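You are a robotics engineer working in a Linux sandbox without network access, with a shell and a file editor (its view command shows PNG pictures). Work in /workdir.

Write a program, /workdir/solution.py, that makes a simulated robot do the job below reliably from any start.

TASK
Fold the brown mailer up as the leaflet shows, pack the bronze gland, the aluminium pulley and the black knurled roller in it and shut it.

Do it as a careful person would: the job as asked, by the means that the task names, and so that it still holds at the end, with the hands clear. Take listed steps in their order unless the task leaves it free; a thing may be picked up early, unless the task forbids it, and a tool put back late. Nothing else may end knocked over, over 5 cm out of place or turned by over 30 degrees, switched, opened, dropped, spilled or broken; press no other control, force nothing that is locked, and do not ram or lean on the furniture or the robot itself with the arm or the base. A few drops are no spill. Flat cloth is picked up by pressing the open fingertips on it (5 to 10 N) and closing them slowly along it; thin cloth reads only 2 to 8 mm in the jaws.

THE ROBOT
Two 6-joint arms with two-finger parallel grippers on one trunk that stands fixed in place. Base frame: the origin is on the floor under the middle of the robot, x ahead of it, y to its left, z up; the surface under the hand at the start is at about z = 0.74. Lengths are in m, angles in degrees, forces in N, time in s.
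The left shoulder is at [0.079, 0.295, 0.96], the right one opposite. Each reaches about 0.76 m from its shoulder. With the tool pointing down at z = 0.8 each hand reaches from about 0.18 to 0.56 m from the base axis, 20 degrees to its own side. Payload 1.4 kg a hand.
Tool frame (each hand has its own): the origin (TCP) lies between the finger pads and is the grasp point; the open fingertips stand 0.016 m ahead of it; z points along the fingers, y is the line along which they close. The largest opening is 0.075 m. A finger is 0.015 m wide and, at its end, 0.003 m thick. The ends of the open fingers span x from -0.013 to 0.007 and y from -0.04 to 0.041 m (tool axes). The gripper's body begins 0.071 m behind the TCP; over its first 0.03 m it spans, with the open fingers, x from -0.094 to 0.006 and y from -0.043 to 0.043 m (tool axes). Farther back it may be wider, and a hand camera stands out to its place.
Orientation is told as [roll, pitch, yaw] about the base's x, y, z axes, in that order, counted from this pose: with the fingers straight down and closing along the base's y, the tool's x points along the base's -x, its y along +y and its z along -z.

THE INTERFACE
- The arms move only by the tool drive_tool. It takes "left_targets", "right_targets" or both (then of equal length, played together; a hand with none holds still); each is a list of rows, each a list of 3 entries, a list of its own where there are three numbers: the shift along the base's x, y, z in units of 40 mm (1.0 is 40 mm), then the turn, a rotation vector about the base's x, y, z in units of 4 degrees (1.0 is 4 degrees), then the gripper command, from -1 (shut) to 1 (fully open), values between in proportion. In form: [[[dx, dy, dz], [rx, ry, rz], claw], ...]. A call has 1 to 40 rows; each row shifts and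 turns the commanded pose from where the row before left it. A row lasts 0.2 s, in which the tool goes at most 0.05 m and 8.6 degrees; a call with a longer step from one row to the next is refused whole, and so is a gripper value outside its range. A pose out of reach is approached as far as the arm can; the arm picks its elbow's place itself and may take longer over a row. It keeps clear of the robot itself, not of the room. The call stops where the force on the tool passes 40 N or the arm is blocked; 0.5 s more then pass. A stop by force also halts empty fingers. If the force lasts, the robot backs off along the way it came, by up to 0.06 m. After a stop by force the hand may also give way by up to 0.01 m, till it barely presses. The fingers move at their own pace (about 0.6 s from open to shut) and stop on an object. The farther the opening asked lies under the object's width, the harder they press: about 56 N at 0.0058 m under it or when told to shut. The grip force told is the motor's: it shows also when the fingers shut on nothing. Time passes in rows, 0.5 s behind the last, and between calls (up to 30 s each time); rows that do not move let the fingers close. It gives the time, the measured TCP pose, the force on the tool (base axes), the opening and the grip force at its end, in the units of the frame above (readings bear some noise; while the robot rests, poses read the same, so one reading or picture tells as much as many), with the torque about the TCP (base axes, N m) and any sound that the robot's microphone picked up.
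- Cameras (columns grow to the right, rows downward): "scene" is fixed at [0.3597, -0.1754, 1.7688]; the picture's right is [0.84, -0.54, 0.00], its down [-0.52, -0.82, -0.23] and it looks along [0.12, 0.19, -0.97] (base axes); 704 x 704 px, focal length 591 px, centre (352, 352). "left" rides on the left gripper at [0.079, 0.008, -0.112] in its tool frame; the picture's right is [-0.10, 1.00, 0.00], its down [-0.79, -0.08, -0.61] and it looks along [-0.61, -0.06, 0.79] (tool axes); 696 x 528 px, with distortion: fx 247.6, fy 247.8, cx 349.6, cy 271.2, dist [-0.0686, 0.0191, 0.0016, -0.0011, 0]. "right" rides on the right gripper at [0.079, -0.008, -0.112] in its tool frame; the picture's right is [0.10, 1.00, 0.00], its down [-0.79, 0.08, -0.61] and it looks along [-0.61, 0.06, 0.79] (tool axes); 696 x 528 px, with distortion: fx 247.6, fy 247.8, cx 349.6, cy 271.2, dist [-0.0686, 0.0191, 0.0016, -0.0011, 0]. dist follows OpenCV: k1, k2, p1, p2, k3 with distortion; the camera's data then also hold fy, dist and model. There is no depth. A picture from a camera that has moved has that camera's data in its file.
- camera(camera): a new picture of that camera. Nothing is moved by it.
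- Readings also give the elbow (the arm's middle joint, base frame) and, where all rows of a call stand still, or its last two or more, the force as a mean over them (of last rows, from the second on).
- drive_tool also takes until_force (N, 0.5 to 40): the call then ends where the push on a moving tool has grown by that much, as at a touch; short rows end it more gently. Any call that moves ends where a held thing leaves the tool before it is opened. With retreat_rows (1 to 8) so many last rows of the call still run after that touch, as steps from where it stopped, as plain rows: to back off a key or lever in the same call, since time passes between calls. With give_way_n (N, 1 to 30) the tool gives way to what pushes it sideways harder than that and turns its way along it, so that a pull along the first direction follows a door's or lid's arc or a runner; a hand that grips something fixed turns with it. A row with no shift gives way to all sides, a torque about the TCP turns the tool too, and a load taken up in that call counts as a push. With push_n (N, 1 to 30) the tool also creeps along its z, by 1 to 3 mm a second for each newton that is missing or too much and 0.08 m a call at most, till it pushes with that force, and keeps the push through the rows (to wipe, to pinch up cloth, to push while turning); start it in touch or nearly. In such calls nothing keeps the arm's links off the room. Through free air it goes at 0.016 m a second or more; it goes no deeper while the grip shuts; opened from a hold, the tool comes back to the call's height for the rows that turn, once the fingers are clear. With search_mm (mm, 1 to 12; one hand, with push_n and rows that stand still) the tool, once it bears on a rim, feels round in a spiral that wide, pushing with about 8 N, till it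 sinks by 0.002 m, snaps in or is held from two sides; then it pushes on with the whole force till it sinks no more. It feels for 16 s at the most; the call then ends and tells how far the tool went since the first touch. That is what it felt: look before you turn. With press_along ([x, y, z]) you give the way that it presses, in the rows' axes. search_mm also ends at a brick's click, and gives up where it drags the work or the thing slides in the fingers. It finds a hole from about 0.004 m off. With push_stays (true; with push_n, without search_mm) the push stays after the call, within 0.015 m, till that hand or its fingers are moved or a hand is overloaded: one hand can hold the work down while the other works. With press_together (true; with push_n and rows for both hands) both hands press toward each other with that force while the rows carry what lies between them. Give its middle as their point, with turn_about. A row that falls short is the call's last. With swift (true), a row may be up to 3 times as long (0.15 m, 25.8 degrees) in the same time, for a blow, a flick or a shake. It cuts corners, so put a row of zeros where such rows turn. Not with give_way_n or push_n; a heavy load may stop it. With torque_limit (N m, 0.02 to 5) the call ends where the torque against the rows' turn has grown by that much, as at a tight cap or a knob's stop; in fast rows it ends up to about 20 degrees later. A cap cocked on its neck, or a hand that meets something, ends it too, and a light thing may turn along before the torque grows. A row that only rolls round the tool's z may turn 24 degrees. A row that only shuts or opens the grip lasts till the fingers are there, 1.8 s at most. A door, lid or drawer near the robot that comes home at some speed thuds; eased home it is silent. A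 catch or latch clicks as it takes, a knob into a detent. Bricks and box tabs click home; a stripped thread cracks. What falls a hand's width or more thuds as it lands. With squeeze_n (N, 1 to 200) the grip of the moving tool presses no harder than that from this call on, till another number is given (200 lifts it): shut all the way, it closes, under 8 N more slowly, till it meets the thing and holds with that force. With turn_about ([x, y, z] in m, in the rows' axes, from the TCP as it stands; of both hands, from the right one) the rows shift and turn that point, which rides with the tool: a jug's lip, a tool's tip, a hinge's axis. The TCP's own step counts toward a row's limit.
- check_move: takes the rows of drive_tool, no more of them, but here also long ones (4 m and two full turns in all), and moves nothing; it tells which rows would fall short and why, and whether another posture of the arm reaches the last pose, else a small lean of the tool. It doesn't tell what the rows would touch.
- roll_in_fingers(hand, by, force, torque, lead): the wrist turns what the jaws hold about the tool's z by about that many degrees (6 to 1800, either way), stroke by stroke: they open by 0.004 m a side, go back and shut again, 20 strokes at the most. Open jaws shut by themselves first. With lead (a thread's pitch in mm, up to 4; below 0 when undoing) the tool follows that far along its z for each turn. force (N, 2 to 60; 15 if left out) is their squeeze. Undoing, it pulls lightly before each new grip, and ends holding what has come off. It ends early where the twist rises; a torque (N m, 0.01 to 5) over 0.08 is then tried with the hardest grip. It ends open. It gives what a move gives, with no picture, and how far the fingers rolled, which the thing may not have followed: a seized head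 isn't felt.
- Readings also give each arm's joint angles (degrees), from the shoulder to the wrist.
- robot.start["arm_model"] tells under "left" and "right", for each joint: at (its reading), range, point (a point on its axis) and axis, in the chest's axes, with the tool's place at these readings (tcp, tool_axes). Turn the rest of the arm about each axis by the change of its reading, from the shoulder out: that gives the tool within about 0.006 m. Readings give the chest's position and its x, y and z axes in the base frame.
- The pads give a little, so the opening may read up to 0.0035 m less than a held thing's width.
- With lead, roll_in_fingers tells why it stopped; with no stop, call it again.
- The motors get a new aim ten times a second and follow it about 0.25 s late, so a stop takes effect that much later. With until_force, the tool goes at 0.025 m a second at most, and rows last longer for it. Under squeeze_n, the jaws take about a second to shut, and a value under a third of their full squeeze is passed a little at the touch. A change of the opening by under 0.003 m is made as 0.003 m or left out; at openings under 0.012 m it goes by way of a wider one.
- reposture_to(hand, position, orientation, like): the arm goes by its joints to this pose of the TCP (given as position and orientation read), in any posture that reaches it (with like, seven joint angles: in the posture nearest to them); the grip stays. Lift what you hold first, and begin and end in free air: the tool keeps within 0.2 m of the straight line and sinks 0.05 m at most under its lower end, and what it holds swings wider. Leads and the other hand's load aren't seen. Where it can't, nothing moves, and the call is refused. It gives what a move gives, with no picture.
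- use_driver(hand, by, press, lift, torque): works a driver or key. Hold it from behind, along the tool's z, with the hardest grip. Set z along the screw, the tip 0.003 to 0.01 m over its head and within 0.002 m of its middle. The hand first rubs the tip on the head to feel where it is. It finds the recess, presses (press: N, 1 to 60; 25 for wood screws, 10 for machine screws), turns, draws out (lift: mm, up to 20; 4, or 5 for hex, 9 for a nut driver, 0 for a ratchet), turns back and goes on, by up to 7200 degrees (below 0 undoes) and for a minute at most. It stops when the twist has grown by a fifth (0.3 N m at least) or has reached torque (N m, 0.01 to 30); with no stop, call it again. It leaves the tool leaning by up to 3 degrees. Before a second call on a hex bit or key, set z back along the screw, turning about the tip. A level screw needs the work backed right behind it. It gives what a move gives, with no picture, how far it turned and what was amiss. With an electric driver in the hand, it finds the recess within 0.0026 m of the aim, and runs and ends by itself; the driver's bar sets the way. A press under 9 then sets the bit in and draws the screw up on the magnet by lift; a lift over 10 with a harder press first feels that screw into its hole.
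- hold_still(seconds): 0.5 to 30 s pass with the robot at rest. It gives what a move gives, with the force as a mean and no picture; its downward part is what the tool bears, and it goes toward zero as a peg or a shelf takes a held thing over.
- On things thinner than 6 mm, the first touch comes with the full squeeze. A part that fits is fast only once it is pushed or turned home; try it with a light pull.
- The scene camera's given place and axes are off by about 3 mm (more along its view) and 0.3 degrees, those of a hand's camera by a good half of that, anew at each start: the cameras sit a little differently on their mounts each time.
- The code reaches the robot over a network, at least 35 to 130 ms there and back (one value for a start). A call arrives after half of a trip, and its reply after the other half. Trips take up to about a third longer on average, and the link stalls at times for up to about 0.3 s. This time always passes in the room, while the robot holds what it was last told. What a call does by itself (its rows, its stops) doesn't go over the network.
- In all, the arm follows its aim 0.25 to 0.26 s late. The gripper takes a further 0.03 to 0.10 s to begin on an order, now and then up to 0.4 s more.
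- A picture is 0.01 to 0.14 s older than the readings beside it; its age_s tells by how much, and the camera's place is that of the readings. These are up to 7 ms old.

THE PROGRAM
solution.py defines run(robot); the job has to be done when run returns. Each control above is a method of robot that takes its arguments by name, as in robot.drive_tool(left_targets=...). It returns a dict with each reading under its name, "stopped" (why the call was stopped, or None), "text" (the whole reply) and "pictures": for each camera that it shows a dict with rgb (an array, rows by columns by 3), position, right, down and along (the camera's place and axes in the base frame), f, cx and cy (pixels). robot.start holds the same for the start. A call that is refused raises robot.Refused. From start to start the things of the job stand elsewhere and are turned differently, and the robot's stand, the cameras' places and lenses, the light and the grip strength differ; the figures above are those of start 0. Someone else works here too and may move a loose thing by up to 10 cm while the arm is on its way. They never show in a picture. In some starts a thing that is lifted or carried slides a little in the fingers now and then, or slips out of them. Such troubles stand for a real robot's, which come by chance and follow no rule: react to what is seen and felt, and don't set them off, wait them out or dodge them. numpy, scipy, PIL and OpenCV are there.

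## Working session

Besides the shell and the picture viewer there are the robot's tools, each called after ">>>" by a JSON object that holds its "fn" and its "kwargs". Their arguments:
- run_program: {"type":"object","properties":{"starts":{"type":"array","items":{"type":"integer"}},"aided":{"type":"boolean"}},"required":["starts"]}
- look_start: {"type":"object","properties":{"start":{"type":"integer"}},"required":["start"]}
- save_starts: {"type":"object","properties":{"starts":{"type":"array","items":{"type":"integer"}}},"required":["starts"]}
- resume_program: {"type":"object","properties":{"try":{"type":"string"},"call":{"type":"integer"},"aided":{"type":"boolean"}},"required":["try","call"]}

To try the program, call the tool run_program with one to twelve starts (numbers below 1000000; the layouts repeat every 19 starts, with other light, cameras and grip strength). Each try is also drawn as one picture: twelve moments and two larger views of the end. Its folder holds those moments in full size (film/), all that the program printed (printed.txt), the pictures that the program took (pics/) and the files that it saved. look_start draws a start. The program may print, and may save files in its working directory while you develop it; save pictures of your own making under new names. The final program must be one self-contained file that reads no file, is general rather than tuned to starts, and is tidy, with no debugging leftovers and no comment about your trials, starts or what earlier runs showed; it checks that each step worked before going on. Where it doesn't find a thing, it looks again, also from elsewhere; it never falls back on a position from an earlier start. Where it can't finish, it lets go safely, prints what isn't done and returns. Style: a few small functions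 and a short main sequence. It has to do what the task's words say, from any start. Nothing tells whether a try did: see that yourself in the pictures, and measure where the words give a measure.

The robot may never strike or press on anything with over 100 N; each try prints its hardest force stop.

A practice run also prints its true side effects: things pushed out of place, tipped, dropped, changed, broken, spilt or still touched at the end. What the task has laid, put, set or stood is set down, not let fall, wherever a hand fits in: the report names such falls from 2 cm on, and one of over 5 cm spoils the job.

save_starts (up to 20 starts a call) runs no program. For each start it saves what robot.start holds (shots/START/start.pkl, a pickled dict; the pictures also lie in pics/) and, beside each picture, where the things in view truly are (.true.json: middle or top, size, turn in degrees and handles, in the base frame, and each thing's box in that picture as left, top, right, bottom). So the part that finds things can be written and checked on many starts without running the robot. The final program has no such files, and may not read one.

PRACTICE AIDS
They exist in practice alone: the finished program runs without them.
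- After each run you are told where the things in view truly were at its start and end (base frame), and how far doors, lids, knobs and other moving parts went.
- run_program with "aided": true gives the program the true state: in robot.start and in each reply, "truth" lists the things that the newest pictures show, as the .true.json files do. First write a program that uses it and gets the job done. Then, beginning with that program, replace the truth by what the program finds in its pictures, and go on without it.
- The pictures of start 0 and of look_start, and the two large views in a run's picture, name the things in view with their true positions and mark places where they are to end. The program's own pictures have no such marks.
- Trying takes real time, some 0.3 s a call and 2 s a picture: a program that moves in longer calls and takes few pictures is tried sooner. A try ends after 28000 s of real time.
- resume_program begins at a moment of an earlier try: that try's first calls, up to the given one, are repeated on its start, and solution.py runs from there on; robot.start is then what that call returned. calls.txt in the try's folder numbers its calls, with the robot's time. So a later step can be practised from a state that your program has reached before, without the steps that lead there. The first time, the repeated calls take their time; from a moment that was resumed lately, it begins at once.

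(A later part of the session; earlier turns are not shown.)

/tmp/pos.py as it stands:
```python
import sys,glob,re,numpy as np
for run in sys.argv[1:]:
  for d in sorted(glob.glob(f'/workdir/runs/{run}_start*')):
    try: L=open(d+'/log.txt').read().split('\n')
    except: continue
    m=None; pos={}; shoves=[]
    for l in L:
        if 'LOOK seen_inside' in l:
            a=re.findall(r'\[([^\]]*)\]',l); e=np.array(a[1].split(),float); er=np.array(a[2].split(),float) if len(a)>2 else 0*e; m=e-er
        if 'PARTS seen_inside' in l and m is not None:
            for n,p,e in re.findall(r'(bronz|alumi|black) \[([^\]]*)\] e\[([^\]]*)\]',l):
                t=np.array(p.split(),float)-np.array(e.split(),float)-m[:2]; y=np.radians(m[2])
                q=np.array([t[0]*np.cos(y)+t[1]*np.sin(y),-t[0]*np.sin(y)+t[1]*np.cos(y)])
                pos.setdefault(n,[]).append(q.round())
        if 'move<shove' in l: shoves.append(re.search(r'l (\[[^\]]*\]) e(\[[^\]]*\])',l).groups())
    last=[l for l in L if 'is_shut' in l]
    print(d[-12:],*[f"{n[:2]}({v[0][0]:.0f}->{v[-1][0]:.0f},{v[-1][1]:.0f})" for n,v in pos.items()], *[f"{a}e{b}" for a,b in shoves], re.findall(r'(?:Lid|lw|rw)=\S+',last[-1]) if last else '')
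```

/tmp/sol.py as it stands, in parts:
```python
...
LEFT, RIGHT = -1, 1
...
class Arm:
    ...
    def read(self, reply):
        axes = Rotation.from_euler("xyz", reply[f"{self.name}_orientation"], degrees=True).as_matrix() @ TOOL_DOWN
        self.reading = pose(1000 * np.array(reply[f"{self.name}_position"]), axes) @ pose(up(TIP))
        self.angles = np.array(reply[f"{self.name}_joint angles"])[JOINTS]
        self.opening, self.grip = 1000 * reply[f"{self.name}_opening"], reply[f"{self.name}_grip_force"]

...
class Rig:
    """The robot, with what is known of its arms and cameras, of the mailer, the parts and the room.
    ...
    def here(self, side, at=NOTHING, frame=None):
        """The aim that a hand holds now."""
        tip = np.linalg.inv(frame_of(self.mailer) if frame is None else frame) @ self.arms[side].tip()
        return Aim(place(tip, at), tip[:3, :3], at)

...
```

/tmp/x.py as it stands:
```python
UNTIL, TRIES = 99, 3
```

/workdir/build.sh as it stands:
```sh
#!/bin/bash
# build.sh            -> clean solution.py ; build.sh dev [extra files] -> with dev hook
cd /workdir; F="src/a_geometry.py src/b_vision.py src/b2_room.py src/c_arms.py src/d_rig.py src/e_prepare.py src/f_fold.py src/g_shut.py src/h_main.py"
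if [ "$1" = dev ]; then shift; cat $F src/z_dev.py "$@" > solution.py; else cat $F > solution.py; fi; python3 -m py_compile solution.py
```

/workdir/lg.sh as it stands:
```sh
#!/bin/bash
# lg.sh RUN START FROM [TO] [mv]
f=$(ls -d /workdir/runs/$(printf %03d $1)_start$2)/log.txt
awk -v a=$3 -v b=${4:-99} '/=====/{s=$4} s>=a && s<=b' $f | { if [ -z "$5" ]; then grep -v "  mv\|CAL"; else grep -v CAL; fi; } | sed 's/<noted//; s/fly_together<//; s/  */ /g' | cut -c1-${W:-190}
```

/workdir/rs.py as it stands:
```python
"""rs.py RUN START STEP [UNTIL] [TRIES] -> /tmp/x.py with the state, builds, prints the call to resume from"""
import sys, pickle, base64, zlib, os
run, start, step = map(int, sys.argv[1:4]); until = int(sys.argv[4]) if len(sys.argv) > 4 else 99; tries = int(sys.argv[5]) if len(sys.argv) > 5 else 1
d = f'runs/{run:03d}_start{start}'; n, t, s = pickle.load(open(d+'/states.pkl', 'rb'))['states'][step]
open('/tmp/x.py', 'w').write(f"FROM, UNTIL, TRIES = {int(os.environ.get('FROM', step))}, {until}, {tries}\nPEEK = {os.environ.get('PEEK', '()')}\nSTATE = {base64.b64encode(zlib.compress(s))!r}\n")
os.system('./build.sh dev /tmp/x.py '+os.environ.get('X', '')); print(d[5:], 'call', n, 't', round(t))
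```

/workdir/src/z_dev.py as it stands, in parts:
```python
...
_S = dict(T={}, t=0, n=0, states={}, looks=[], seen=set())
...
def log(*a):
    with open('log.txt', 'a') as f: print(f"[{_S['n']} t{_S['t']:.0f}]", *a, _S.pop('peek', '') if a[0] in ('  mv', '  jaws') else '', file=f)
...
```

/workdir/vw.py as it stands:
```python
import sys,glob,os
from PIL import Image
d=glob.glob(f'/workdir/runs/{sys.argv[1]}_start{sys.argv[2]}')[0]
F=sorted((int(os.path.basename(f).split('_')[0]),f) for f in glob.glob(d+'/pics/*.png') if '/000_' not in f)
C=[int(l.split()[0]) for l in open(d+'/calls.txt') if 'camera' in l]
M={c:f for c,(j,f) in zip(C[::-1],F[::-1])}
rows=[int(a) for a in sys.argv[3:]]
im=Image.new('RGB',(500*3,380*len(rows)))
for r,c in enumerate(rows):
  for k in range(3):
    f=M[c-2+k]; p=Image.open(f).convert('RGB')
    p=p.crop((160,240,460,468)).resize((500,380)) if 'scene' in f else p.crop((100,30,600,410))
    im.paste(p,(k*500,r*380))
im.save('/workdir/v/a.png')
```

```bash
cd /workdir; python3 /tmp/pos.py 124 | tr -s ' ' | sed -E 's/\[[-0-9. ]*\]e\[[-0-9. ]*\]//g'; ./lg.sh 124 352 9 10 mv | cut -c1-330 | head -50; echo; ./lg.sh 124 354 9 9 mv | cut -c1-200 | head -70
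```

```text
124_start344 br(-26->-40,13) al(21->43,16) bl(2->2,-17)    ['Lid=91', 'lw=92', 'rw=96(94)']
124_start345 br(-26->-35,21) al(23->35,19) bl(1->1,-19)    ['Lid=91', 'lw=91', 'rw=98(95)']
124_start346 br(-25->-49,11) al(21->43,17) bl(1->1,-18)   ['Lid=91', 'lw=99', 'rw=102']
124_start347 br(-26->-43,13) al(21->39,20) bl(1->1,-18)    ['Lid=91', 'lw=93', 'rw=98(100)']
124_start348 br(-27->-38,11) al(22->45,14) bl(-1->-1,-11)    ['Lid=91', 'lw=96(92)', 'rw=95']
124_start349 br(-27->-42,15) al(22->39,18) bl(-0->-0,-16)    ['Lid=91', 'lw=95(92)', 'rw=98']
124_start350 br(-25->-41,15) al(21->39,19) bl(4->4,-17)    ['Lid=91', 'lw=90(93)', 'rw=93']
124_start351 br(-25->-41,15) al(21->44,16) bl(4->4,-17)    ['Lid=91', 'lw=93', 'rw=93']
124_start352 br(-28->-34,20) al(21->41,18) bl(2->2,-15)     ['Lid=91', 'lw=92', 'rw=97(94)']
124_start353 br(-26->-47,12) al(22->48,18) bl(1->1,-16)   ['Lid=91', 'lw=98', 'rw=95']
124_start354 br(-26->-40,22) al(21->35,20) bl(2->2,-17)    ['Lid=91', 'lw=92', 'rw=94']
124_start355 br(-24->-44,14) al(21->46,18) bl(6->6,-17)    ['Lid=91', 'lw=96(93)', 'rw=93']
[204 t287] ===== 9 turn the mailer back 
[205 t289] mv fly r [ 25. -61.5 83.2] e[0. 1.7 3.1] 
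[206 t290] mv fly r [ 25. -58.8 43.2] e[-0.3 -0.1 2.2] 
[207 t294] jaws r 0 -> 2.7 14.1 
[208 t296] mv move<carry r [ 75.4 -62.8 41.9] e[-5. 5.4 -0.7] 
[209 t297] mv move<let_go_upward r [ 28.6 -50.7 41.2] e[ 1.8 2.2 -0.3] 
[210 t299] jaws r 36 -> 35.9 0.1 
[211 t300] mv fly r [ 28.6 -50.7 111.2] e[ 5.6 -0.5 -8.7] 
[212 t303] mv stand_by l [-235. -20. 160.] e[ 0.3 0.9 -1.1] r [235. -20. 160.] e[ 2. 0.5 -3.8] 
[216 t304] LOOK carry [377.7 -7.1 -92.1] [ 0.7 4.9 -0.1] sh0.91 F=81 B=43 Fl=16 lfe=-5 rfe=-4 
[217 t308] mv fly r [ 25. -64.7 82.9] e[3.2 0.6 0.2] 
[218 t309] mv fly r [ 25. -60.8 42.9] e[ 2.2 -0.5 0.8] 
[219 t310] mv fly r [ 25. -60.8 42.9] e[ 1.3 0.2 -1.9] 
[220 t311] mv fly r [ 25. -60.8 42.9] e[ 1.3 0.2 -2. ] 
[221 t312] mv fly r [ 25. -60.8 42.9] e[ 2.7 0. -2.2] 
[222 t314] jaws r 0 -> 2.7 19.3 
[223 t315] mv move<carry r [ 23.6 -70.7 41.2] e[2. 5.6 0.1] 
[224 t316] mv move<let_go_upward r [ 30.3 -54.3 41.3] e[ 1.2 1.7 -0.1] 
[225 t317] jaws r 36 -> 35.9 0.1 
[226 t319] mv fly r [ 30.3 -54.3 111.3] e[ 3.6 0.1 -4.3] 
[227 t322] mv stand_by l [-235. -20. 160.] e[-0.8 0.4 -1. ] r [235. -20. 160.] e[ 0. 1. -0.6] 
[231 t323] LOOK carry [373.5 -4.4 -90.8] [0.5 4.6 0.2] sh0.90 F=78 B=42 Fl=16 lfe=-5 rfe=-3 
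[231 t323] ===== 10 fold the back wall 
[234 t323] LOOK fold_back [373.4 -4.5 -90.8] [0.4 4.5 0.2] sh0.90 F=78 B=42 Fl=17 lfe=-5 
[235 t326] mv fly r [185. 0. 7.] e[4.1 3.5 2.9] 
[236 t328] mv move<hold_down r [185. 0. 3.] e[ 7.7 0.3 -4.4] F[ 0. 0. -20.] a[ 0.5 -2.4 0.2] 
[237 t332] !! stopped in row 17 (right hand): the force on the tool passed its limit at 40 N (the readings are from after the stop); the commanded pose is now the measured one 
[237 t332] STOP ('left_position', [0.5131, 0.0753, 0.7961]) ('left_ft_force', [0.9, -0.3, -0.9]) ('left_opening', 0.0) ('left_joint angles', [8.4, 68.4, 0.0, 64.0, 34.8, 29.6, 32.6]) ('right
[237 t332] FAILED stopped in row 17 (right hand): the force on the tool passed its limit at 40 N (the readings are from after the stop); the commanded pose is now the measured one 
[237 t332] EXC stopped in row 17 (right hand): the force on the tool passed its limit at 40 N (the readings are from after the stop); the commanded pose is now the measured one 
[238 t333] mv move<let_go l [-75.7 138.9 50.8] e[-0.3 3.3 3.9] 
[239 t334] jaws l 0 -> 0.0 37.9 
[240 t336] mv fly l [-137.7 138.3 152.4] e[ 0.4 2.7 -1.3] 
[241 t337] mv move<let_go r [190.7 1.4 3.7] e[-0.3 -0.3 0.4] 
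[242 t338] jaws r 0 -> 0.0 0.1 
[243 t341] mv fly r [229.6 1.1 178.2] e[ 0.2 -3.5 -3.5] 
[244 t343] mv stand_by l [-235. -20. 160.] e[1.4 2.7 7.4] r [235. -20. 160.] e[1.1 2.2 0.2] 
[248 t344] LOOK attempt<run [363.5 -14.9 -89.9] [0.5 5.1 0.1] sh0.88 F=78 B=50 Fl=16 lfe=-4 rfe=-4(-5) 
[251 t344] LOOK fold_back [363.5 -14.9 -89.9] [0.5 5.1 0.1] sh0.88 F=78 B=50 Fl=16 lfe=-4 rfe=-3(-5) 
[252 t348] mv fly r [185. 0. 7.] e[2.6 3.6 3.6] 
[253 t349] mv move<hold_down r [185. 0. 3.] e[ 8.3 1.6 -3.9] F[ 0. 0. -20.] a[ 0.8 -2.6 0.4] 
[254 t357] mv move<fold_back l [-55. 14.4 41.2] e[ 3.8 -2. 14.3] 
[255 t358] mv move<press_over l [-55. 14.4 41.2] e[ 2.6 -5.4 10.3] F[ 0. -1.2 -5. ] a[-1.1 -1.5 -0.4] 
[256 t359] mv move<press_over l [-55. 14.4 41.2] e[ 1.8 -9.8 6.8] F[ 0. -2.5 -10. ] a[-1.8 -1.1 -0.7] 
[257 t361] mv move<press_over l [-55. 11.3 37.8] e[ 1.5 -10.8 5.7] F[ 0. -3.8 -15. ] a[-2.1 -1.4 -1. ] 
[258 t362] mv move<press_over l [-55. 8.2 33.8] e[ -0.2 -12.9 4.5] F[ 0. -5. -20.] a[-2.9 -1. -0.9] 
[259 t363] mv move<press_over l [-55. 5. 28.8] e[ -0.5 -12.3 5.9] F[ 0. -5.8 -23.1] a[-2.7 -1.1 -0.7] 
[260 t364] mv move<press_over l [-55. 3.4 25.7] e[ -0.4 -11.3 6.8] F[ 0. -6.1 -24.6] a[-2.8 -1.4 -0.8] 
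[261 t365] mv move<press_over l [-55. 3.9 26.6] e[ 1.1 -10.8 5. ] F[ 0. -4.4 -18.3] a[-2.4 -0.9 -0.6] 
[263 t382] mv fly l [-165. 88.4 126.3] e[0.9 0.5 2.8] 

[226 t317] ===== 9 turn the mailer back 
[227 t320] mv fly l [-25. -60.3 83.3] e[-1.6 -0.6 -0.3] 
[228 t321] mv fly l [-25. -58. 43.3] e[-1.5 -2.3 0. ] 
[229 t322] mv fly l [-25. -58. 43.3] e[-1.1 0.4 -2.7] 
[230 t325] jaws l 0 -> 2.6 15.3 
[231 t329] mv move<carry l [-80.6 -47.4 38.7] e[ 4. 4.2 -2.3] 
[232 t330] mv move<let_go_upward l [-28.9 -51.1 36.4] e[-1.9 2. 0.1] 
[233 t331] jaws l 36 -> 35.6 0.0 
[234 t332] mv fly l [-28.9 -51.1 106.4] e[-4.3 0.8 -7.1] 
[235 t336] mv stand_by l [-235. -20. 160.] e[-1.4 1.3 -2.7] r [235. -20. 160.] e[-0.2 -0.2 -1.9] 
[239 t337] LOOK carry [375.4 6.5 -88.2] [-7.6 2.5 -0.2] sh0.91 F=82 B=42 Fl=18 lfe=-6 rfe=-4(-7) 
[240 t341] mv fly l [-25. -63.5 83.1] e[-1.1 3. 2.3] 
[241 t342] mv fly l [-25. -60.1 43.1] e[-0.3 0.7 0.9] 
[242 t345] jaws l 0 -> 2.8 20.9 
[243 t346] mv move<carry l [-22.1 -67.6 42. ] e[-2. 5.9 0.1] 
[244 t347] mv move<let_go_upward l [-28.6 -53.1 42.2] e[-1. 1.6 -0.3] 
[245 t348] jaws l 36 -> 35.8 0.1 
[246 t350] mv fly l [-28.6 -53.1 112.2] e[-3.4 0.2 -7.1] 
[247 t353] mv stand_by l [-235. -20. 160.] e[-0.1 0.5 -3.7] r [235. -20. 160.] e[-0.2 -1.2 -2.1] 
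[251 t354] LOOK carry [375.6 3.8 -88.9] [-8.4 2.8 0.1] sh0.91 F=80 B=42 Fl=17 lfe=-5 rfe=-5 
[252 t358] mv fly l [-25. -65.9 82.8] e[ 1.6 1.2 -0. ] 
[253 t360] mv fly l [-25. -61.6 42.8] e[ 2.5 0. -0.8] 
[254 t361] mv fly l [-25. -61.6 42.8] e[ 0.5 0.6 -2.1] 
[255 t364] jaws l 0 -> 2.6 21.5 
[256 t364] mv move<carry l [-24.8 -69.3 39.4] e[-1.9 7.1 -0.3] 
[257 t365] mv move<let_go_upward l [-29.4 -53. 39.1] e[-0.8 2. -0.1] 
[258 t367] jaws l 36 -> 35.6 0.0 
[259 t368] mv fly l [-29.4 -53. 109.1] e[-3.1 -0.5 -6.3] 
[260 t371] mv stand_by l [-235. -20. 160.] e[-2.8 1.3 -1.9] r [235. -20. 160.] e[ 0. -0.7 -1.6] 
[264 t372] LOOK carry [375.4 3.6 -89.2] [-8.6 2.6 -0.2] sh0.90 F=77 B=42 Fl=17 lfe=-5(-7) rfe=-5 
[265 t377] mv fly l [-25. -69.2 82.4] e[-1.8 2.2 -0.5] 
[266 t378] mv fly l [-25. -63.7 42.4] e[ 0.6 0.8 -0.2] 
[267 t381] jaws l 0 -> 2.8 14.8 
[268 t382] mv move<carry l [-24.2 -71.6 40.6] e[-1.7 7. -0.1] 
[269 t383] mv move<let_go_upward l [-28.7 -55.5 40.5] e[-0.7 1.2 0. ] 
[270 t384] jaws l 36 -> 35.8 0.0 
[271 t385] mv fly l [-28.7 -55.5 110.5] e[-2.7 -0. -5.9] 
[272 t388] mv stand_by l [-235. -20. 160.] e[-1.7 1.2 -3.6] r [235. -20. 160.] e[ 0. -0.4 -1.7] 
[276 t390] LOOK carry [374.6 3.3 -89.3] [-9.4 2.3 -0.3] sh0.89 F=74 B=42 Fl=17 lfe=-5(-7) rfe=-5 
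[276 t390] EXC the mailer does not follow the hand 
[277 t391] mv move<let_go l [-233.7 1.6 156.4] e[-0.2 2.3 -0.8] 
[278 t393] jaws l 75.0 -> 74.6 0.0 
[279 t395] mv fly l [-268. -14.1 260.4] e[ 0.1 0.4 -5.3] 
[280 t396] mv move<let_go r [238.3 -6.1 158.3] e[ 0. -0.2 -0.6] 
[281 t397] jaws r 0 -> 0.0 44.1 
[282 t399] mv fly r [272.7 -22.2 262.1] e[-0.3 -0.4 -2.8] 
[283 t400] mv stand_by l [-235. -20. 160.] e[-0.6 1.4 1.7] r [235. -20. 160.] e[1.3 1.7 4.4] 
[287 t402] LOOK attempt<run [374.9 3.1 -89.3] [-9.1 2.1 -0.3] sh0.89 F=74 B=42 Fl=17 lfe=-5(-7) rfe=-5 
```

```bash
cd /workdir && cat src/e_prepare.py src/b2_room.py
```

```text
# ---------------------------------------------------------------- getting ready

STATION = {"x": 392.0, "y": 0.0, "yaw": -90.0}
TABLE_TOP = np.array([cell for row in grid(np.arange(200, 820, 5.0), np.arange(-570, 571, 5.0)) for cell in row
                      if np.hypot(cell[0] - 60, abs(cell[1]) - 300) < 755])
PARKING_Y = 440.0
PRESS_SPOTS = np.array([(side * x, y, 0) for side in SIDES for x, y in (
    (210, -28), (210, 28), (131, -32), (131, 32), (120, 85), (120, -85), (112, 175), (50, 255), (60, 200), (60, 145), (60, 88), (60, 0), (60, -90))])


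def from_shoulder(side, points):
    return np.asarray(points)[..., :2] - (60, -300 * side)


def reaching(side, point, tilt):
    """Tool axes over a point of the table, with the fingers tilted away from the shoulder."""
    x, y = from_shoulder(side, point)
    return turn("z", np.degrees(np.arctan2(y, x))) @ turn("y", -tilt) @ TOOL_DOWN


def stand_aside(rig, x=250, y=430, tilt=0):
    aims = {side: [Aim(vec(x, -side * y, 200), reaching(side, (x, -side * y), tilt))] for side in SIDES}
    rig.fly_together(aims, 40, TABLE)


def stand_by(rig, sides=SIDES):
    """Hands to where they are clear of the mailer and their cameras see it."""
    rig.fly_together({side: [Aim(vec(side * 235, -20, 160), lean(side, 30, 15))] for side in sides}, 35, frame_of(STATION))


def find_blank(rig):
    for x, y in ((250, 430), (380, 480)):
        stand_aside(rig, x, y)
        view = rig.view()
        view.slack = np.repeat((4, 0.3), 3)
        mailer = search_place(view, flat_mailer(420), 260, range(0, 360, 6), 8)
        mailer, _ = refine([view], mailer, {"x": 50, "y": 50, "yaw": 20}, (10, 6, 4, 3, 2.5))
        if agreement([view], mailer)[1] > 0.62:
            rig.mailer, rig.scene = mailer, view.pose
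            rig.feet = find_parts([view], TABLE_TOP)
            return
    raise Failed("the flat mailer is not to be seen")


def sight_blank(rig, side):
    """Learn from a hand's picture of the flat mailer where its camera truly is."""
    arm, view = rig.arms[side], rig.view(side)
    if len(arm.sightings) < 3:
        seeming = search_place(view, rig.mailer, 44, range(-9, 10, 3), 4)
        view.pose = frame_of(rig.mailer) @ np.linalg.inv(frame_of(seeming)) @ view.pose
    view.slack = np.repeat((12, 3), 3)
    _, information = refine([view], rig.mailer, {}, (20, 14, 9, 6, 4, 3, 2.5))
    score, share = agreement([view], rig.mailer)
    if share > 0.65 and score > 30:
        arm.calibrate(view.reported, view.pose, information[-6:, -6:])


def calibrate(rig):
    """Show the flat mailer to both hands' cameras from postures like those of the job."""
    for arm in rig.arms.values():
        arm.sightings = []
    before = rig.look(sides=())
    for x, y, z, *attitude in ((150, 0, 160, 0, 0, 0), (130, 110, 110, 10, 25, 35), (140, -50, 100, 35, 0, 90), (140, -20, 90, 5, -12, 90),
                               (110, 40, 130, 62, 0, 90), (120, 20, 100, 0, 42, 0), (170, -10, 90, 55, 5, 0), (110, 150, 100, 55, 0, 0, 15)):
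        rig.fly_together({side: [Aim(vec(side * x, y, z), lean(side, *attitude))] for side in SIDES}, 35, frame_of(STATION))
        for side in SIDES:
            sight_blank(rig, side)
    stand_by(rig)
    after = rig.look(sides=())
    require(length(difference(frame_of(before), frame_of(after))) < 2.5, "the mailer moved while it was measured")
    require(all(len(arm.sightings) >= 5 for arm in rig.arms.values()), "a hand's camera does not make out the mailer")


# ---------------------------------------------------------------- handling the parts

def is_found(rig, part):
    """Is a part's place known? One that is lost is looked for all round the mailer, from more and more places."""
    x, y, _ = place(np.linalg.inv(frame_of(rig.mailer)), TABLE_TOP).T
    for posture in ((250, 430, 0), (330, 230, 5), (470, 400, 25), (500, 240, 30)):
        if part not in rig.feet:
            stand_aside(rig, *posture)
            rig.feet.update(find_parts([rig.view(), rig.view(LEFT), rig.view(RIGHT)], TABLE_TOP[(abs(x) > 115) | (abs(y) > 70)]))
    return part in rig.feet


def whereabouts(rig, part):
    require(is_found(rig, part), f"the {part.name} is not to be seen")
    return rig.feet[part]


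def see_again(rig, part, side, reach):
    """Look near where a part was, and note where it is now or that it is lost."""
    found = find_parts([rig.view(), rig.view(side)], grid_around(rig.feet.pop(part), reach, 4))
    if part in found:
        rig.feet[part] = found[part]
    return part in found


def side_of(foot):
    return LEFT if foot[1] > 0 else RIGHT


def tilt_for(foot):
    return interp(length(from_shoulder(side_of(foot), foot)), (380, 500, 600, 700), (0, 22, 37, 52))


def grip_at(side, foot, tilt):
    axes = reaching(side, foot, tilt)
    return Aim(vec(*(foot[:2] + 6 * axes[:2, 2]), foot[2] - TABLE_Z + 2), axes)


def holds(rig, side, part):
    return abs(rig.arms[side].opening + 2 - 2 * part.radius) < 7


def draw_in(rig, part):
    """Take a far part between the very ends of the fingers and drag it nearer."""
    foot, side = rig.feet[part], side_of(rig.feet[part])
    outward = np.append(from_shoulder(side, foot), 0)
    grip = Aim(foot - up(TABLE_Z - 7) - unit(outward) * max(-3, length(outward) - 712), reaching(side, foot, 54))
    nearer = grip.by(*(-80 * unit(outward)))
    rig.move(side, nearer.by(0, 0, 12), grip, grip, pace=12, frame=TABLE)
    rig.jaws(side, 0, 25)
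    rig.move(side, nearer, frame=TABLE)
    rig.jaws(side, FULL_OPENING)
    rig.feet[part] = foot - 80 * unit(outward)


def pick_up(rig, part, wanted_tilt):
    """Take a part off the table. Returns the hand's side, its tilt, and where the part's foot is in the hand."""
    for _ in range(6):
        foot = whereabouts(rig, part)
        side, tilt = side_of(foot), max(tilt_for(foot), min(wanted_tilt, interp(foot[0], (290, 382), (0, 38))))
        above = grip_at(side, foot, tilt).back(interp(tilt, (25, 45), (25, 110))).opened(FULL_OPENING)
        rig.fly(side, above.by(0, 0, 70), above.by(0, 0, 35), frame=TABLE)
        if not see_again(rig, part, side, 130) or length(rig.feet[part] - foot) > 20:
            continue
        if length(from_shoulder(side, foot)) > 670:
            draw_in(rig, part)
            continue
        grip = grip_at(side, rig.feet[part], tilt)
        rig.settle(side, grip.by(0, 0, 22), TABLE)
        rig.move(side, grip, grip.pushing(0, 0, -3.5), pace=4, frame=TABLE)
        for squeeze in (20, 55):
            rig.jaws(side, 0, squeeze)
        if holds(rig, side, part):
            foot_in_hand = place(np.linalg.inv(rig.arms[side].tip()), rig.feet[part]) * (1, 0, 1)
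            rig.move(side, grip.by(0, 0, 30), pace=15, frame=TABLE)
            return side, tilt, foot_in_hand
        rig.jaws(side, FULL_OPENING)
    raise Failed(f"the {part.name} cannot be picked up")


def parking_spot(rig, part, side):
    others = [foot for other, foot in rig.feet.items() if other != part]
    spots = [vec(x, -side * PARKING_Y, TABLE_Z) for x in (392, 475, 558)]
    return max(spots, key=lambda spot: min([length(spot - foot) for foot in others] + [76]))


def set_aside(rig, part, side, tilt):
    """Set a part that a hand holds down at the side."""
    rig.feet[part] = parking_spot(rig, part, side)
    grip = grip_at(side, rig.feet[part], tilt)
    rig.move(side, grip.by(0, 0, 30), pace=25, frame=TABLE)
    if holds(rig, side, part):
        rig.move(side, grip.pushing(0, 0, -1), pace=4, frame=TABLE)
    rig.jaws(side, FULL_OPENING)
    rig.fly(side, grip.by(0, 0, 40), grip.by(0, 0, 100), frame=TABLE)
    see_again(rig, part, side, 40)


def park(rig, part):
    """Get a part out of the mailer's way and within easy reach."""
    for _ in range(4):
        foot = whereabouts(rig, part)
        if abs(foot[1]) > PARKING_Y - 35 and foot[0] > 375 and tilt_for(foot) < 30:
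            return
        side, tilt, _ = pick_up(rig, part, tilt_for(parking_spot(rig, part, side_of(foot))))
        set_aside(rig, part, side, tilt)
    raise Failed(f"the {part.name} cannot be put aside")


# ---------------------------------------------------------------- moving the mailer

def way_to(rig, goal):
    """The shift and turn that take the mailer to a goal, as far as the room allows."""
    goal, now = rig.room.fitted({**rig.mailer, **goal}), rig.mailer
    return vec(goal["x"] - now["x"], goal["y"] - now["y"], wrap(goal["yaw"] - now["yaw"]))


def arrived(way, distance=12, angle=4):
    return length(way[:2]) < distance and abs(way[2]) < angle


def frames_along(rig, way):
    stages = [{name: rig.mailer[name] + share * change for name, change in zip(("x", "y", "yaw"), way)}
              for share in np.linspace(0, 1, 2 + int(abs(way[2]) / 12))[1:]]
    return [frame_of(rig.mailer)] + [frame_of(rig.room.fitted({**rig.mailer, **stage})) for stage in stages]


def expect_at(rig, frame):
    rig.mailer = {**rig.mailer, "x": frame[0, 3], "y": frame[1, 3], "yaw": np.degrees(np.arctan2(frame[1, 0], frame[0, 0]))}


def pressing_paths(rig, frames, press):
    """For each hand the path of the best spot to press on while the mailer goes through some frames, if there is one.

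    The card lags behind the fingers, so they need room on it to creep ahead.
    """
    creeps = 0.35 * (place(np.linalg.inv(frames[0]) @ frames[-1], PRESS_SPOTS) - PRESS_SPOTS)
    roomy = [depth_in_card(x, y) > -1 for x, y, _ in PRESS_SPOTS + creeps]
    tracks = np.array([place(frame, PRESS_SPOTS) for frame in frames]).swapaxes(0, 1)[roomy] - up(TABLE_Z - 2)
    reach = {side: np.linalg.norm(from_shoulder(side, tracks), axis=2) for side in SIDES}
    usable = {side: np.flatnonzero(((tracks[..., 0] > max(255, rig.room.near_edge + 20)) & (abs(reach[side] - 395) < 165)).all(1))
              for side in SIDES}
    pairs = [(np.linalg.norm(tracks[i, 0] - tracks[j, 0]) - 2 * max(reach[LEFT][i].max(), reach[RIGHT][j].max(), 480), i, j)
             for i in usable[LEFT] for j in usable[RIGHT] if (tracks[i, :, 1] - tracks[j, :, 1]).min() > 120]
    paths = {}
    for side, spot in zip(SIDES, max(pairs, default=())[1:]):
        axes = [turn("z", STATION["yaw"]) @ lean(side, 20, back, 90) for back in interp(reach[side][spot], (400, 560), (0, 24))]
        paths[side] = [Aim(*aim).pushing(0, 0, -press) for aim in zip(tracks[spot], axes)]
    return paths


def stroke(rig, way, press=9.0):
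    """Slide the flat mailer along a way, or a part of it, under one fingertip of each hand."""
    for share in ((1, 1, 1), (1, 1, 0.6), (0.6, 0.6, 0.3), (0.5, 0.5, 0)):
        frames = frames_along(rig, way * share)
        paths = pressing_paths(rig, frames, press)
        if paths:
            break
    require(paths, "the hands cannot reach the mailer")
    rig.fly_together({side: [path[0].pushing(0, 0, 0).by(0, 0, z).opened(0) for z in (60, 7)] for side, path in paths.items()}, 40, TABLE)
    rig.together({side: [path[0]] * 2 for side, path in paths.items()}, 10, TABLE)
    rig.together({side: [b.pushing(*(b.force + (0.35 * press + 1.5) * unit(b.point - a.point))) for a, b in zip(path, path[1:])]
                  for side, path in paths.items()}, 15, TABLE)
    rig.fly_together({side: [path[-1]] + [path[-1].pushing(0, 0, 0).by(0, 0, z) for z in (2, 70)] for side, path in paths.items()}, 25, TABLE)
    expect_at(rig, frames[-1])
    rig.look(drift=22)


def working_side(rig):
    """The side that the lid points to while the front wall is folded."""
    return RIGHT if abs(wrap(rig.mailer["yaw"] + 180)) < 90 else LEFT


def survey(rig):
    """Find the free room on the table from two pictures, in which the arms hide different parts of it."""
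    stand_aside(rig)
    first = rig.view()
    stand_by(rig)
    rig.look()
    rig.room = Room([first, rig.views[0]], rig.mailer, rig.feet.values())


def slide_sideways(rig):
    """Turn the flat mailer so that its front wall faces one of the hands."""
    survey(rig)
    side = working_side(rig)
    for _ in range(9):
        way = way_to(rig, {"x": STATION["x"], "y": -45.0 * side, "yaw": -90.0 - 72 * side})
        if arrived(way):
            return
        stroke(rig, vec(*(way[:2] * min(1.1, 130 / length(way[:2]))), np.clip(1.15 * way[2], -42, 42)))
    raise Failed("the mailer does not slide to its place")


# ---------------------------------------------------------------- the parts and the free room

Part = namedtuple("Part", "name radius rim_height is_brown")
PARTS = [Part("bronze gland", 27, 7, True), Part("aluminium pulley", 25, 17, False), Part("black knurled roller", 21, 17, False)]
COLUMN_RADIUS = 125.0
COMPASS = np.array([turn("z", angle)[:, 0] for angle in range(0, 360, 12)])


def grid(xs, ys, height=0.0):
    return np.stack([*np.meshgrid(xs, ys, indexing="ij"), np.full((len(xs), len(ys)), TABLE_Z + height)], -1)


def grid_around(centre, reach, spacing, height=0.0):
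    steps = np.arange(-reach, reach + 0.01, spacing)
    return grid(centre[0] + steps, centre[1] + steps, height).reshape(-1, 3)


def part_scores(view, part, feet, span):
    """How much the picture looks like a part standing at each of some places."""
    far_side = (feet - view.pose[:3, 3]) @ COMPASS.T > 0
    rim = feet[:, None] + part.radius * COMPASS + far_side[..., None] * up(part.rim_height)
    logs = np.log(blur(view.colour, 0.7) + 0.1)
    pixels = [view.project(rim + offset * COMPASS) for offset in (-span, span, 2.5 * span)]
    inside, outside, beyond = (sample(logs, p) for p in pixels)
    step, clutter = (np.linalg.norm(d + 2 * (d - d.mean(-1, keepdims=True)), axis=-1) for d in (inside - outside, outside - beyond))
    contrast = np.maximum(step - 0.5 * clutter, 0)
    brown = sample(view.brown, view.project(feet[:, None] + 0.8 * part.radius * COMPASS + up(part.rim_height))).mean(1)
    weakest = np.sort(contrast / (contrast + 0.15), axis=1)[:, :18]
    return weakest.mean(1) * (1 - 0.5 * np.abs(brown - part.is_brown))


def find_part(view, part, feet):
    """The place among some where the view shows a part best, and how well."""
    feet = feet[view.shows(feet + up(10))]
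    if not len(feet):
        return None, 0.0
    rough = part_scores(view, part, feet, 4.0)
    near = np.vstack([grid_around(foot, 3, 1, foot[2] - TABLE_Z) for foot in feet[np.argsort(rough)[-12:]]])
    scores = part_scores(view, part, near, 2.0)
    return near[scores.argmax()], scores.max()


def find_parts(views, feet, least=0.56, parts=PARTS):
    """Where the views show parts, among some places. Each place goes to the part that fits it best."""
    sightings = [(part, *find_part(view, part, feet)) for view in views for part in parts]
    found = {}
    for part, foot, score in sorted(sightings, key=lambda sighting: -sighting[2]):
        if score > least and part not in found and all(length(foot - other) > 30 for other in found.values()):
            found[part] = foot
    return found


class Room:
    """Where the table begins, and how far it is free of other things at each y."""

    def __init__(self, views, mailer, feet):
        xs, self.ys = np.arange(100, 900, 4.0), np.arange(-440, 441, 4.0)
        cells = grid(xs, self.ys)
        points = cells.reshape(-1, 3)
        shown, table = np.zeros((2, len(xs), len(self.ys)), bool)
        for view in views:
            red, green, blue = np.moveaxis(sample(blur(view.colour, 1.5), view.project(cells)), 2, 0)
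            in_sight = view.shows(points).reshape(shown.shape)
            shown |= in_sight
            table |= in_sight & (2 * green > 0.965 * (red + blue)) & (red < 1.15 * blue)
        known = meets(views[0].pose[:3, 3], points, PANEL_SOLIDS @ np.linalg.inv(panel_poses(mailer)), 2).any(0)
        for foot in feet:
            known |= np.linalg.norm(points - foot, axis=1) < 40
        other = ndimage.binary_opening(shown & ~table & ~known.reshape(table.shape), np.ones((6, 6)))
        other[xs < 480], other[-1] = False, True
        self.limits = ndimage.minimum_filter1d(xs[other.argmax(0)], 9)
        self.near_edge = xs[ndimage.binary_opening(table, np.ones((5, 9))).any(1).argmax()]

    def fitted(self, mailer):
        """The mailer moved along x till it is clear of the things at the back and of the robot's column."""
        x, y, z = outline(mailer).T
        behind = (interp(y, self.ys, self.limits) + 0.2 * (z - TABLE_Z) - x).min() - 18
        ahead = (np.sqrt(np.maximum(COLUMN_RADIUS ** 2 - y ** 2, 0)) - x)[np.abs(y) < COLUMN_RADIUS].max(initial=-np.inf)
        return {**mailer, "x": mailer["x"] + max(min(behind, 0), ahead)}
```

```bash
cd /workdir && cat > /tmp/fb.py <<'E'
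import sys,glob,re,numpy as np
for run in sys.argv[1:]:
  for d in sorted(glob.glob(f'/workdir/runs/{run}_start*')):
    L=open(d+'/log.txt').read().split('\n')
    def P(l):
        a=re.findall(r'\[([^\]]*)\]',l); e=np.array(a[1].split(),float); er=np.array(a[2].split(),float) if len(a)>2 else 0*e; return e,e-er
    c=[l for l in L if 'LOOK carry' in l]; f=[l for l in L if 'LOOK fold_back<' in l]
    print(d[-12:], ' '.join(f"({P(l)[0][0]:.0f},{P(l)[0][1]:.0f},{P(l)[0][2]:.0f} {re.search(r'F=(..)',l)[1]})" for l in c), '| fb', re.search(r' B=(\S*)',f[0])[1], (P(f[-1])[1]-P(f[0])[1]).round(), re.search(r' B=(\S*)',f[-1])[1])
E
python3 /tmp/fb.py 117 121 124; grep STOP runs/124_start352/log.txt | cut -c1-700; python3 rs.py 124 352 10 10 3
```

```text
117_start320 (382,-4,-92 81) | fb 42 [-2.  0.  1.] 98
117_start321 (379,-0,-91 79) | fb 42 [0. 0. 0.] 99
117_start322 (376,-2,-90 78) | fb 42 [ 0. -1.  0.] 91
117_start323 (382,6,-89 75) (378,3,-90 73) | fb 42 [0. 0. 0.] 97
117_start324 (382,-3,-90 79) | fb 42 [ 0. -1. -1.] 98
117_start325 (376,-1,-91 80) | fb 46 [ 0. -1.  0.] 97
117_start326 (380,0,-90 77) | fb 43 [-1.  0.  0.] 96
117_start327 (380,4,-90 80) | fb 42 [0. 0. 0.] 91
117_start328 (382,6,-89 82) (382,5,-89 80) | fb 41 [0. 0. 0.] 96
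117_start329 (380,2,-91 77) | fb 43 [0. 0. 0.] 96
117_start330 (379,6,-89 80) | fb 42 [0. 0. 0.] 97
117_start331 (379,0,-90 80) | fb 48 [0. 0. 0.] 98
121_start332 (376,-6,-92 78) (376,-4,-92 76) (373,-3,-91 73) | fb 42 [ 1. -1. -1.] 94
121_start333 (377,-6,-91 79) (371,-1,-90 78) | fb 42 [-1.  0.  0.] 93
121_start334 (378,3,-88 79) (373,3,-89 77) | fb 42 [1. 0. 0.] 92
121_start335 (375,5,-88 81) (373,4,-89 80) | fb 42 [0. 0. 0.] 98
121_start336 (375,-9,-91 80) (374,-5,-91 78) | fb 42 [0. 0. 0.] 95
121_start337 (374,8,-89 77) (371,4,-89 75) | fb 41 [ 1.  0. -1.] 96
121_start338 (370,-1,-92 79) | fb 42 [0. 0. 0.] 96
121_start339 (373,-6,-91 80) | fb 42 [0. 0. 0.] 98
121_start340 (374,-3,-92 80) | fb 42 [1. 0. 0.] 99
121_start341 (372,-6,-92 79) | fb 42 [0. 0. 0.] 95
121_start342 (376,6,-89 78) (374,3,-89 74) | fb 42 [0. 0. 0.] 98
121_start343 (378,-5,-92 80) (370,-2,-90 79) | fb 41 [1. 0. 0.] 99
124_start344 (376,-3,-91 77) (373,-0,-91 74) | fb 41 [1. 0. 0.] 98
124_start345 (374,4,-88 81) | fb 42 [1. 0. 0.] 98
124_start346 (374,5,-89 79) | fb 43 [ 1. -1.  0.] 95
124_start347 (377,6,-88 79) (376,5,-89 77) (373,3,-89 76) | fb 41 [0. 0. 0.] 98
124_start348 (378,-1,-92 78) (372,-0,-90 76) | fb 42 [ 0. -1. -1.] 98
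124_start349 (376,3,-89 80) (375,4,-89 78) | fb 44 [ 0.  0. -1.] 96
124_start350 (368,2,-89 80) | fb 42 [1. 0. 0.] 97
124_start351 (372,-8,-92 79) | fb 42 [ 0. -1.  0.] 93
124_start352 (378,-7,-92 81) (374,-4,-91 78) | fb 42 [ -9. -11.   1.] 99
124_start353 (375,7,-88 80) (374,6,-89 78) | fb 43 [0. 0. 0.] 93
124_start354 (375,6,-88 82) (376,4,-89 80) (375,4,-89 77) (375,3,-89 74) | fb 42 [ 0. -1.  0.] 98
124_start355 (373,-4,-91 78) | fb 46 [ 2. -1. -1.] 99
[237 t332]   STOP ('left_position', [0.5131, 0.0753, 0.7961]) ('left_ft_force', [0.9, -0.3, -0.9]) ('left_opening', 0.0) ('left_joint angles', [8.4, 68.4, 0.0, 64.0, 34.8, 29.6, 32.6]) ('right_position', [0.3696, -0.2071, 0.755]) ('right_ft_force', [0.7, -0.6, 0.5]) ('right_opening', 0.0) ('right_joint angles', [0.3, 38.3, 0.0, 116.8, 21.5, 56.1, -2.4]) stopped in row 17 (right hand): the force on the tool passed its limit at 40 N (the readings are from after the stop); the commanded pose is now the measured one 
[417 t591]   STOP ('left_position', [0.3349, 0.0513, 0.7928]) ('left_ft_force', [0.0, -0.1, -0.1]) ('left_opening', 0.0027) ('left_joint angles', [35.0, 24.9, 0.0, 122.5, 12.1, 63.4, -46.0]) ('right_position', [0.4019, -0.0712, 0.7881]) ('right_ft_force', [-1.0, 0.1, -0.4]) ('right_opening', 0.032) ('right_joint angles', [40.6, 26.5, 0.0, 134.1, -24.2, 113.6, 26.6]) stopped in row 2 (right hand): the held thing left the tool; the commanded pose is now the measured one 
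[420 t595]   STOP ('left_position', [0.3363, 0.0505, 0.7932]) ('left_ft_force', [0.2, 0.1, 0.1]) ('left_opening', 0.0027) ('left_joint angles', [35.0, 24.8, 0.0, 122.8, 11.3, 63.6, -45.2]) ('right_position', [0.4103, -0.0763, 0.7842]) ('right_ft_force', [0.4, 1.0, 0.2]) ('right_opening', 0.0215) ('right_joint angles', [41.9, 29.2, 0.0, 129.7, -19.1, 120.6, 27.8]) stopped in row 2 (right hand): the held thing left the tool; the commanded pose is now the measured one 
[467 t661]   STOP ('left_position', [0.4136, 0.0797, 0.7774]) ('left_ft_force', [-0.8, 0.7, -0.6]) ('left_opening', 0.0211) ('left_joint angles', [39.8, 30.3, 0.0, 126.4, -12.7, 118.6, 35.5]) ('right_position', [0.4136, -0.0898, 0.7774]) ('right_ft_force', [-0.1, -1.6, 3.8]) ('right_opening', 0.009) ('right_joint angles', [38.9, 29.4, 0.0, 131.3, -21.4, 116.7, 24.6]) stopped in row 3 (left hand): the held thing left the tool; the commanded pose is now the measured one 
124_start352 call 231 t 323
```

```bash
cd /workdir && cat rs.py; sed -n 235,238p runs/124_start352/calls.txt | cut -c1-300; python3 vw.py 124 352 234 248
```

```text
"""rs.py RUN START STEP [UNTIL] [TRIES] -> /tmp/x.py with the state, builds, prints the call to resume from"""
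import sys, pickle, base64, zlib, os
run, start, step = map(int, sys.argv[1:4]); until = int(sys.argv[4]) if len(sys.argv) > 4 else 99; tries = int(sys.argv[5]) if len(sys.argv) > 5 else 1
d = f'runs/{run:03d}_start{start}'; n, t, s = pickle.load(open(d+'/states.pkl', 'rb'))['states'][step]
open('/tmp/x.py', 'w').write(f"FROM, UNTIL, TRIES = {int(os.environ.get('FROM', step))}, {until}, {tries}\nPEEK = {os.environ.get('PEEK', '()')}\nSTATE = {base64.b64encode(zlib.compress(s))!r}\n")
os.system('./build.sh dev /tmp/x.py '+os.environ.get('X', '')); print(d[5:], 'call', n, 't', round(t))
235 326.4 s drive_tool
236 328.1 s drive_tool
237 332.1 s drive_tool
238 333.0 s drive_tool
```

View /workdir/v/a.png

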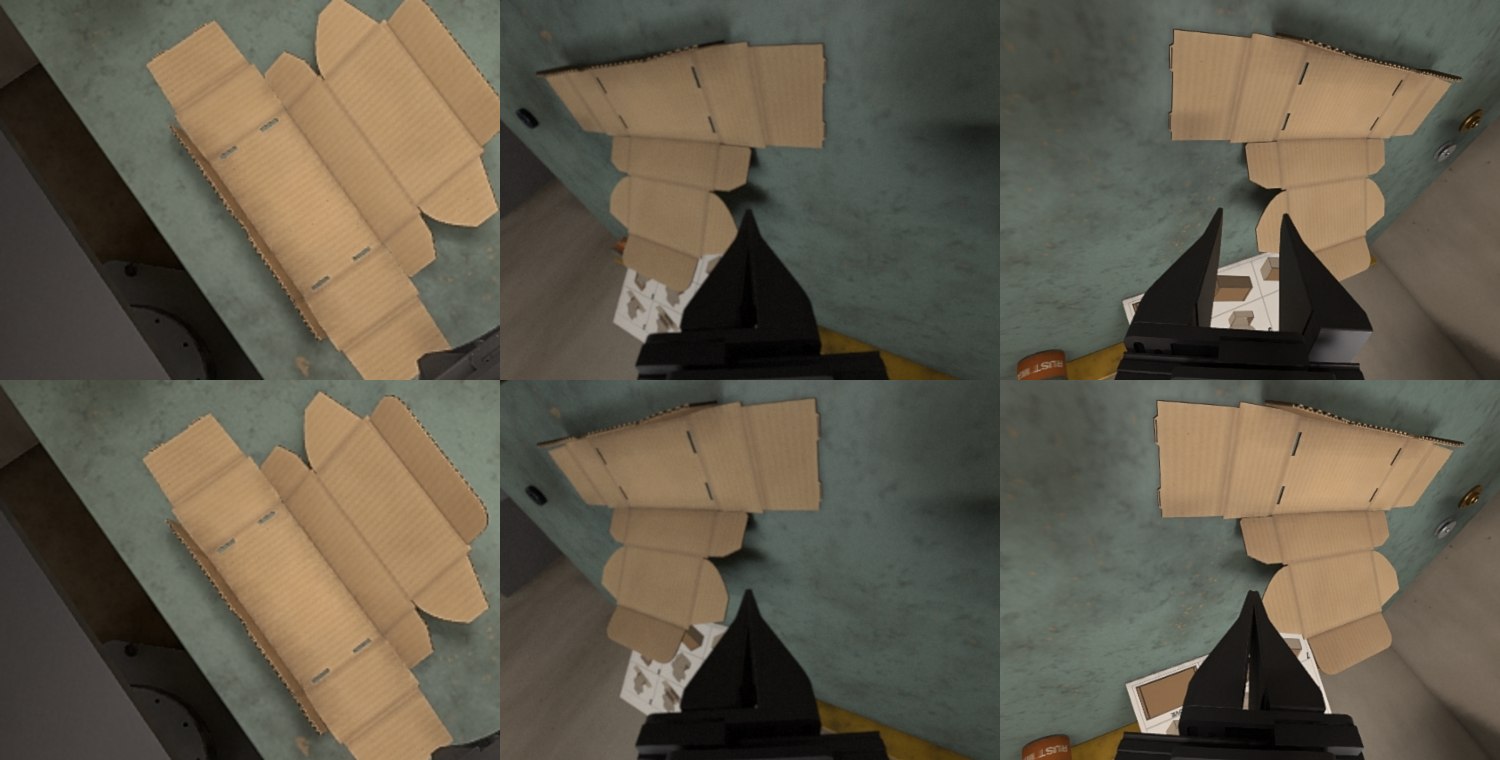

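```bash
cd /workdir && cat > /tmp/e1.py <<'E'
_drive = Rig.drive
def drive(self, rows, **o):
    if len(rows) > 25 and _S.get('step') == 10 and not _S.get('did'):
        _S['did'] = 1
        for i in range(0, len(rows), 2):
            _drive(self, rows[i:i+2], **o)
            r = _S['r']
            log('  mv', 'row', i+2, self.here(LEFT).point, 'FL', r['left_ft_force'], 'FR', r['right_ft_force'], self.here(RIGHT).point)
    else: _drive(self, rows, **o)
Rig.drive = drive
E
PEEK="(10,)" X=/tmp/e1.py python3 rs.py 124 352 10 10 1
```

```text
124_start352 call 231 t 323
```

>>> {"fn": "resume_program", "kwargs": {"try": "124_start352", "call": 231, "aided": true}}

```text
start 352: the program ran to its end; ended at 386 s after 142 calls; force stops 0; side effects: none; picture: runs/125_start352/film.png
truly, at the start (base frame, m): brown mailer middle [0.371, 0.037, 0.741], turned -101.0 degrees; bronze gland middle [0.336, 0.265, 0.748], turned -47.0 degrees; brown mailer inside top [0.375, 0.036, 0.743], turned -101.0 degrees; aluminium pulley middle [0.535, 0.243, 0.748], turned -148.0 degrees; black knurled roller middle [0.556, -0.235, 0.748], turned 101.0 degrees; brown mailer right outer wall middle [0.346, -0.092, 0.741], turned to -0.0 degrees (shut 90.0, open 0.0); brown mailer right wall top middle [0.339, -0.128, 0.741], turned to 0.0 degrees (shut 90.0, open 0.0); brown mailer right front ear middle [0.265, -0.064, 0.741], turned to -0.0 degrees (shut 90.0, open 0.0); brown mailer right inner wall middle [0.333, -0.163, 0.741], turned to 0.0 degrees (shut 90.0, open 0.0); brown mailer right back ear middle [0.433, -0.096, 0.741], turned to 0.0 degrees (shut 90.0, open 0.0); brown mailer front wall middle [0.286, 0.053, 0.741], turned to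 0.0 degrees (shut 90.0, open 0.0); brown mailer back wall middle [0.457, 0.02, 0.741], turned to -0.0 degrees (shut 90.0, open 0.0); brown mailer left front ear middle [0.31, 0.17, 0.741], turned to -0.0 degrees (shut 90.0, open 0.0); brown mailer right lid wing middle [0.519, -0.106, 0.741], turned to 0.0 degrees (shut 90.0, open 0.0); brown mailer left outer wall middle [0.397, 0.166, 0.741], turned to -0.0 degrees (shut 90.0, open 0.0); brown mailer left wall top middle [0.404, 0.201, 0.741], turned to 0.0 degrees (shut 90.0, open 0.0)
truly, at the end (base frame, m): brown mailer middle [0.373, -0.009, 0.741], turned -91.0 degrees; bronze gland middle [0.394, 0.436, 0.748], turned -18.0 degrees; brown mailer inside top [0.377, -0.009, 0.743], turned -91.0 degrees; aluminium pulley middle [0.473, 0.432, 0.748], turned -124.0 degrees; black knurled roller middle [0.388, -0.443, 0.748], turned 70.0 degrees; brown mailer right lid wing middle [0.409, -0.121, 0.859], turned to 0.0 degrees (shut 90.0, open 0.0); brown mailer left lid wing middle [0.413, 0.102, 0.859], turned to 0.0 degrees (shut 90.0, open 0.0); brown mailer right inner wall middle [0.369, -0.213, 0.741], turned to 0.2 degrees (shut 90.0, open 0.0); brown mailer left inner wall middle [0.378, 0.195, 0.742], turned to 0.0 degrees (shut 90.0, open 0.0); brown mailer right wall top middle [0.37, -0.177, 0.742], turned to -0.3 degrees (shut 90.0, open 0.0); brown mailer left wall top middle [0.377, 0.159, 0.742], turned to 0.0 degrees (shut 90.0, open 0.0); brown mailer right back ear middle [0.435, -0.124, 0.775], turned to -39.5 degrees (shut 90.0, open 0.0); brown mailer right front ear middle [0.303, -0.126, 0.77], turned to -5.1 degrees (shut 90.0, open 0.0); brown mailer right outer wall middle [0.37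, -0.14, 0.742], turned to 0.0 degrees (shut 90.0, open 0.0); brown mailer left front ear middle [0.308, 0.111, 0.77], turned to -4.5 degrees (shut 90.0, open 0.0); brown mailer left back ear middle [0.44, 0.103, 0.775], turned to -39.5 degrees (shut 90.0, open 0.0)
truly, parts that move: brown mailer right outer wall turns from 90 (shut) to 0 (open) degrees: -0 at the start, -0 to 6.8 on the way, 0 at the end; brown mailer right wall top turns from 90 (shut) to 0 (open) degrees: 0 at the start, -0.3 to 3.5 on the way, -0.3 at the end; brown mailer right front ear turns from 90 (shut) to 0 (open) degrees: -0 at the start, -16.1 to 0.1 on the way, -5.1 at the end; brown mailer right inner wall turns from 90 (shut) to 0 (open) degrees: 0 at the start, 0 to 2.4 on the way, 0.2 at the end; brown mailer right back ear turns from 90 (shut) to 0 (open) degrees: 0 at the start, -71.5 to 0.7 on the way, -39.5 at the end; brown mailer front wall turns from 90 (shut) to 0 (open) degrees: 0 at the start, 0 to 142.3 on the way, 59.3 at the end; brown mailer back wall turns from 90 (shut) to 0 (open) degrees: -0 at the start, -0 to 160.3 on the way, 160.3 at the end; brown mailer left front ear turns from 90 (shut) to 0 (open) degrees: -0 at the start, -16.1 to -0 on the way, -4.5 at the end
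ALL DONE
t 385
```

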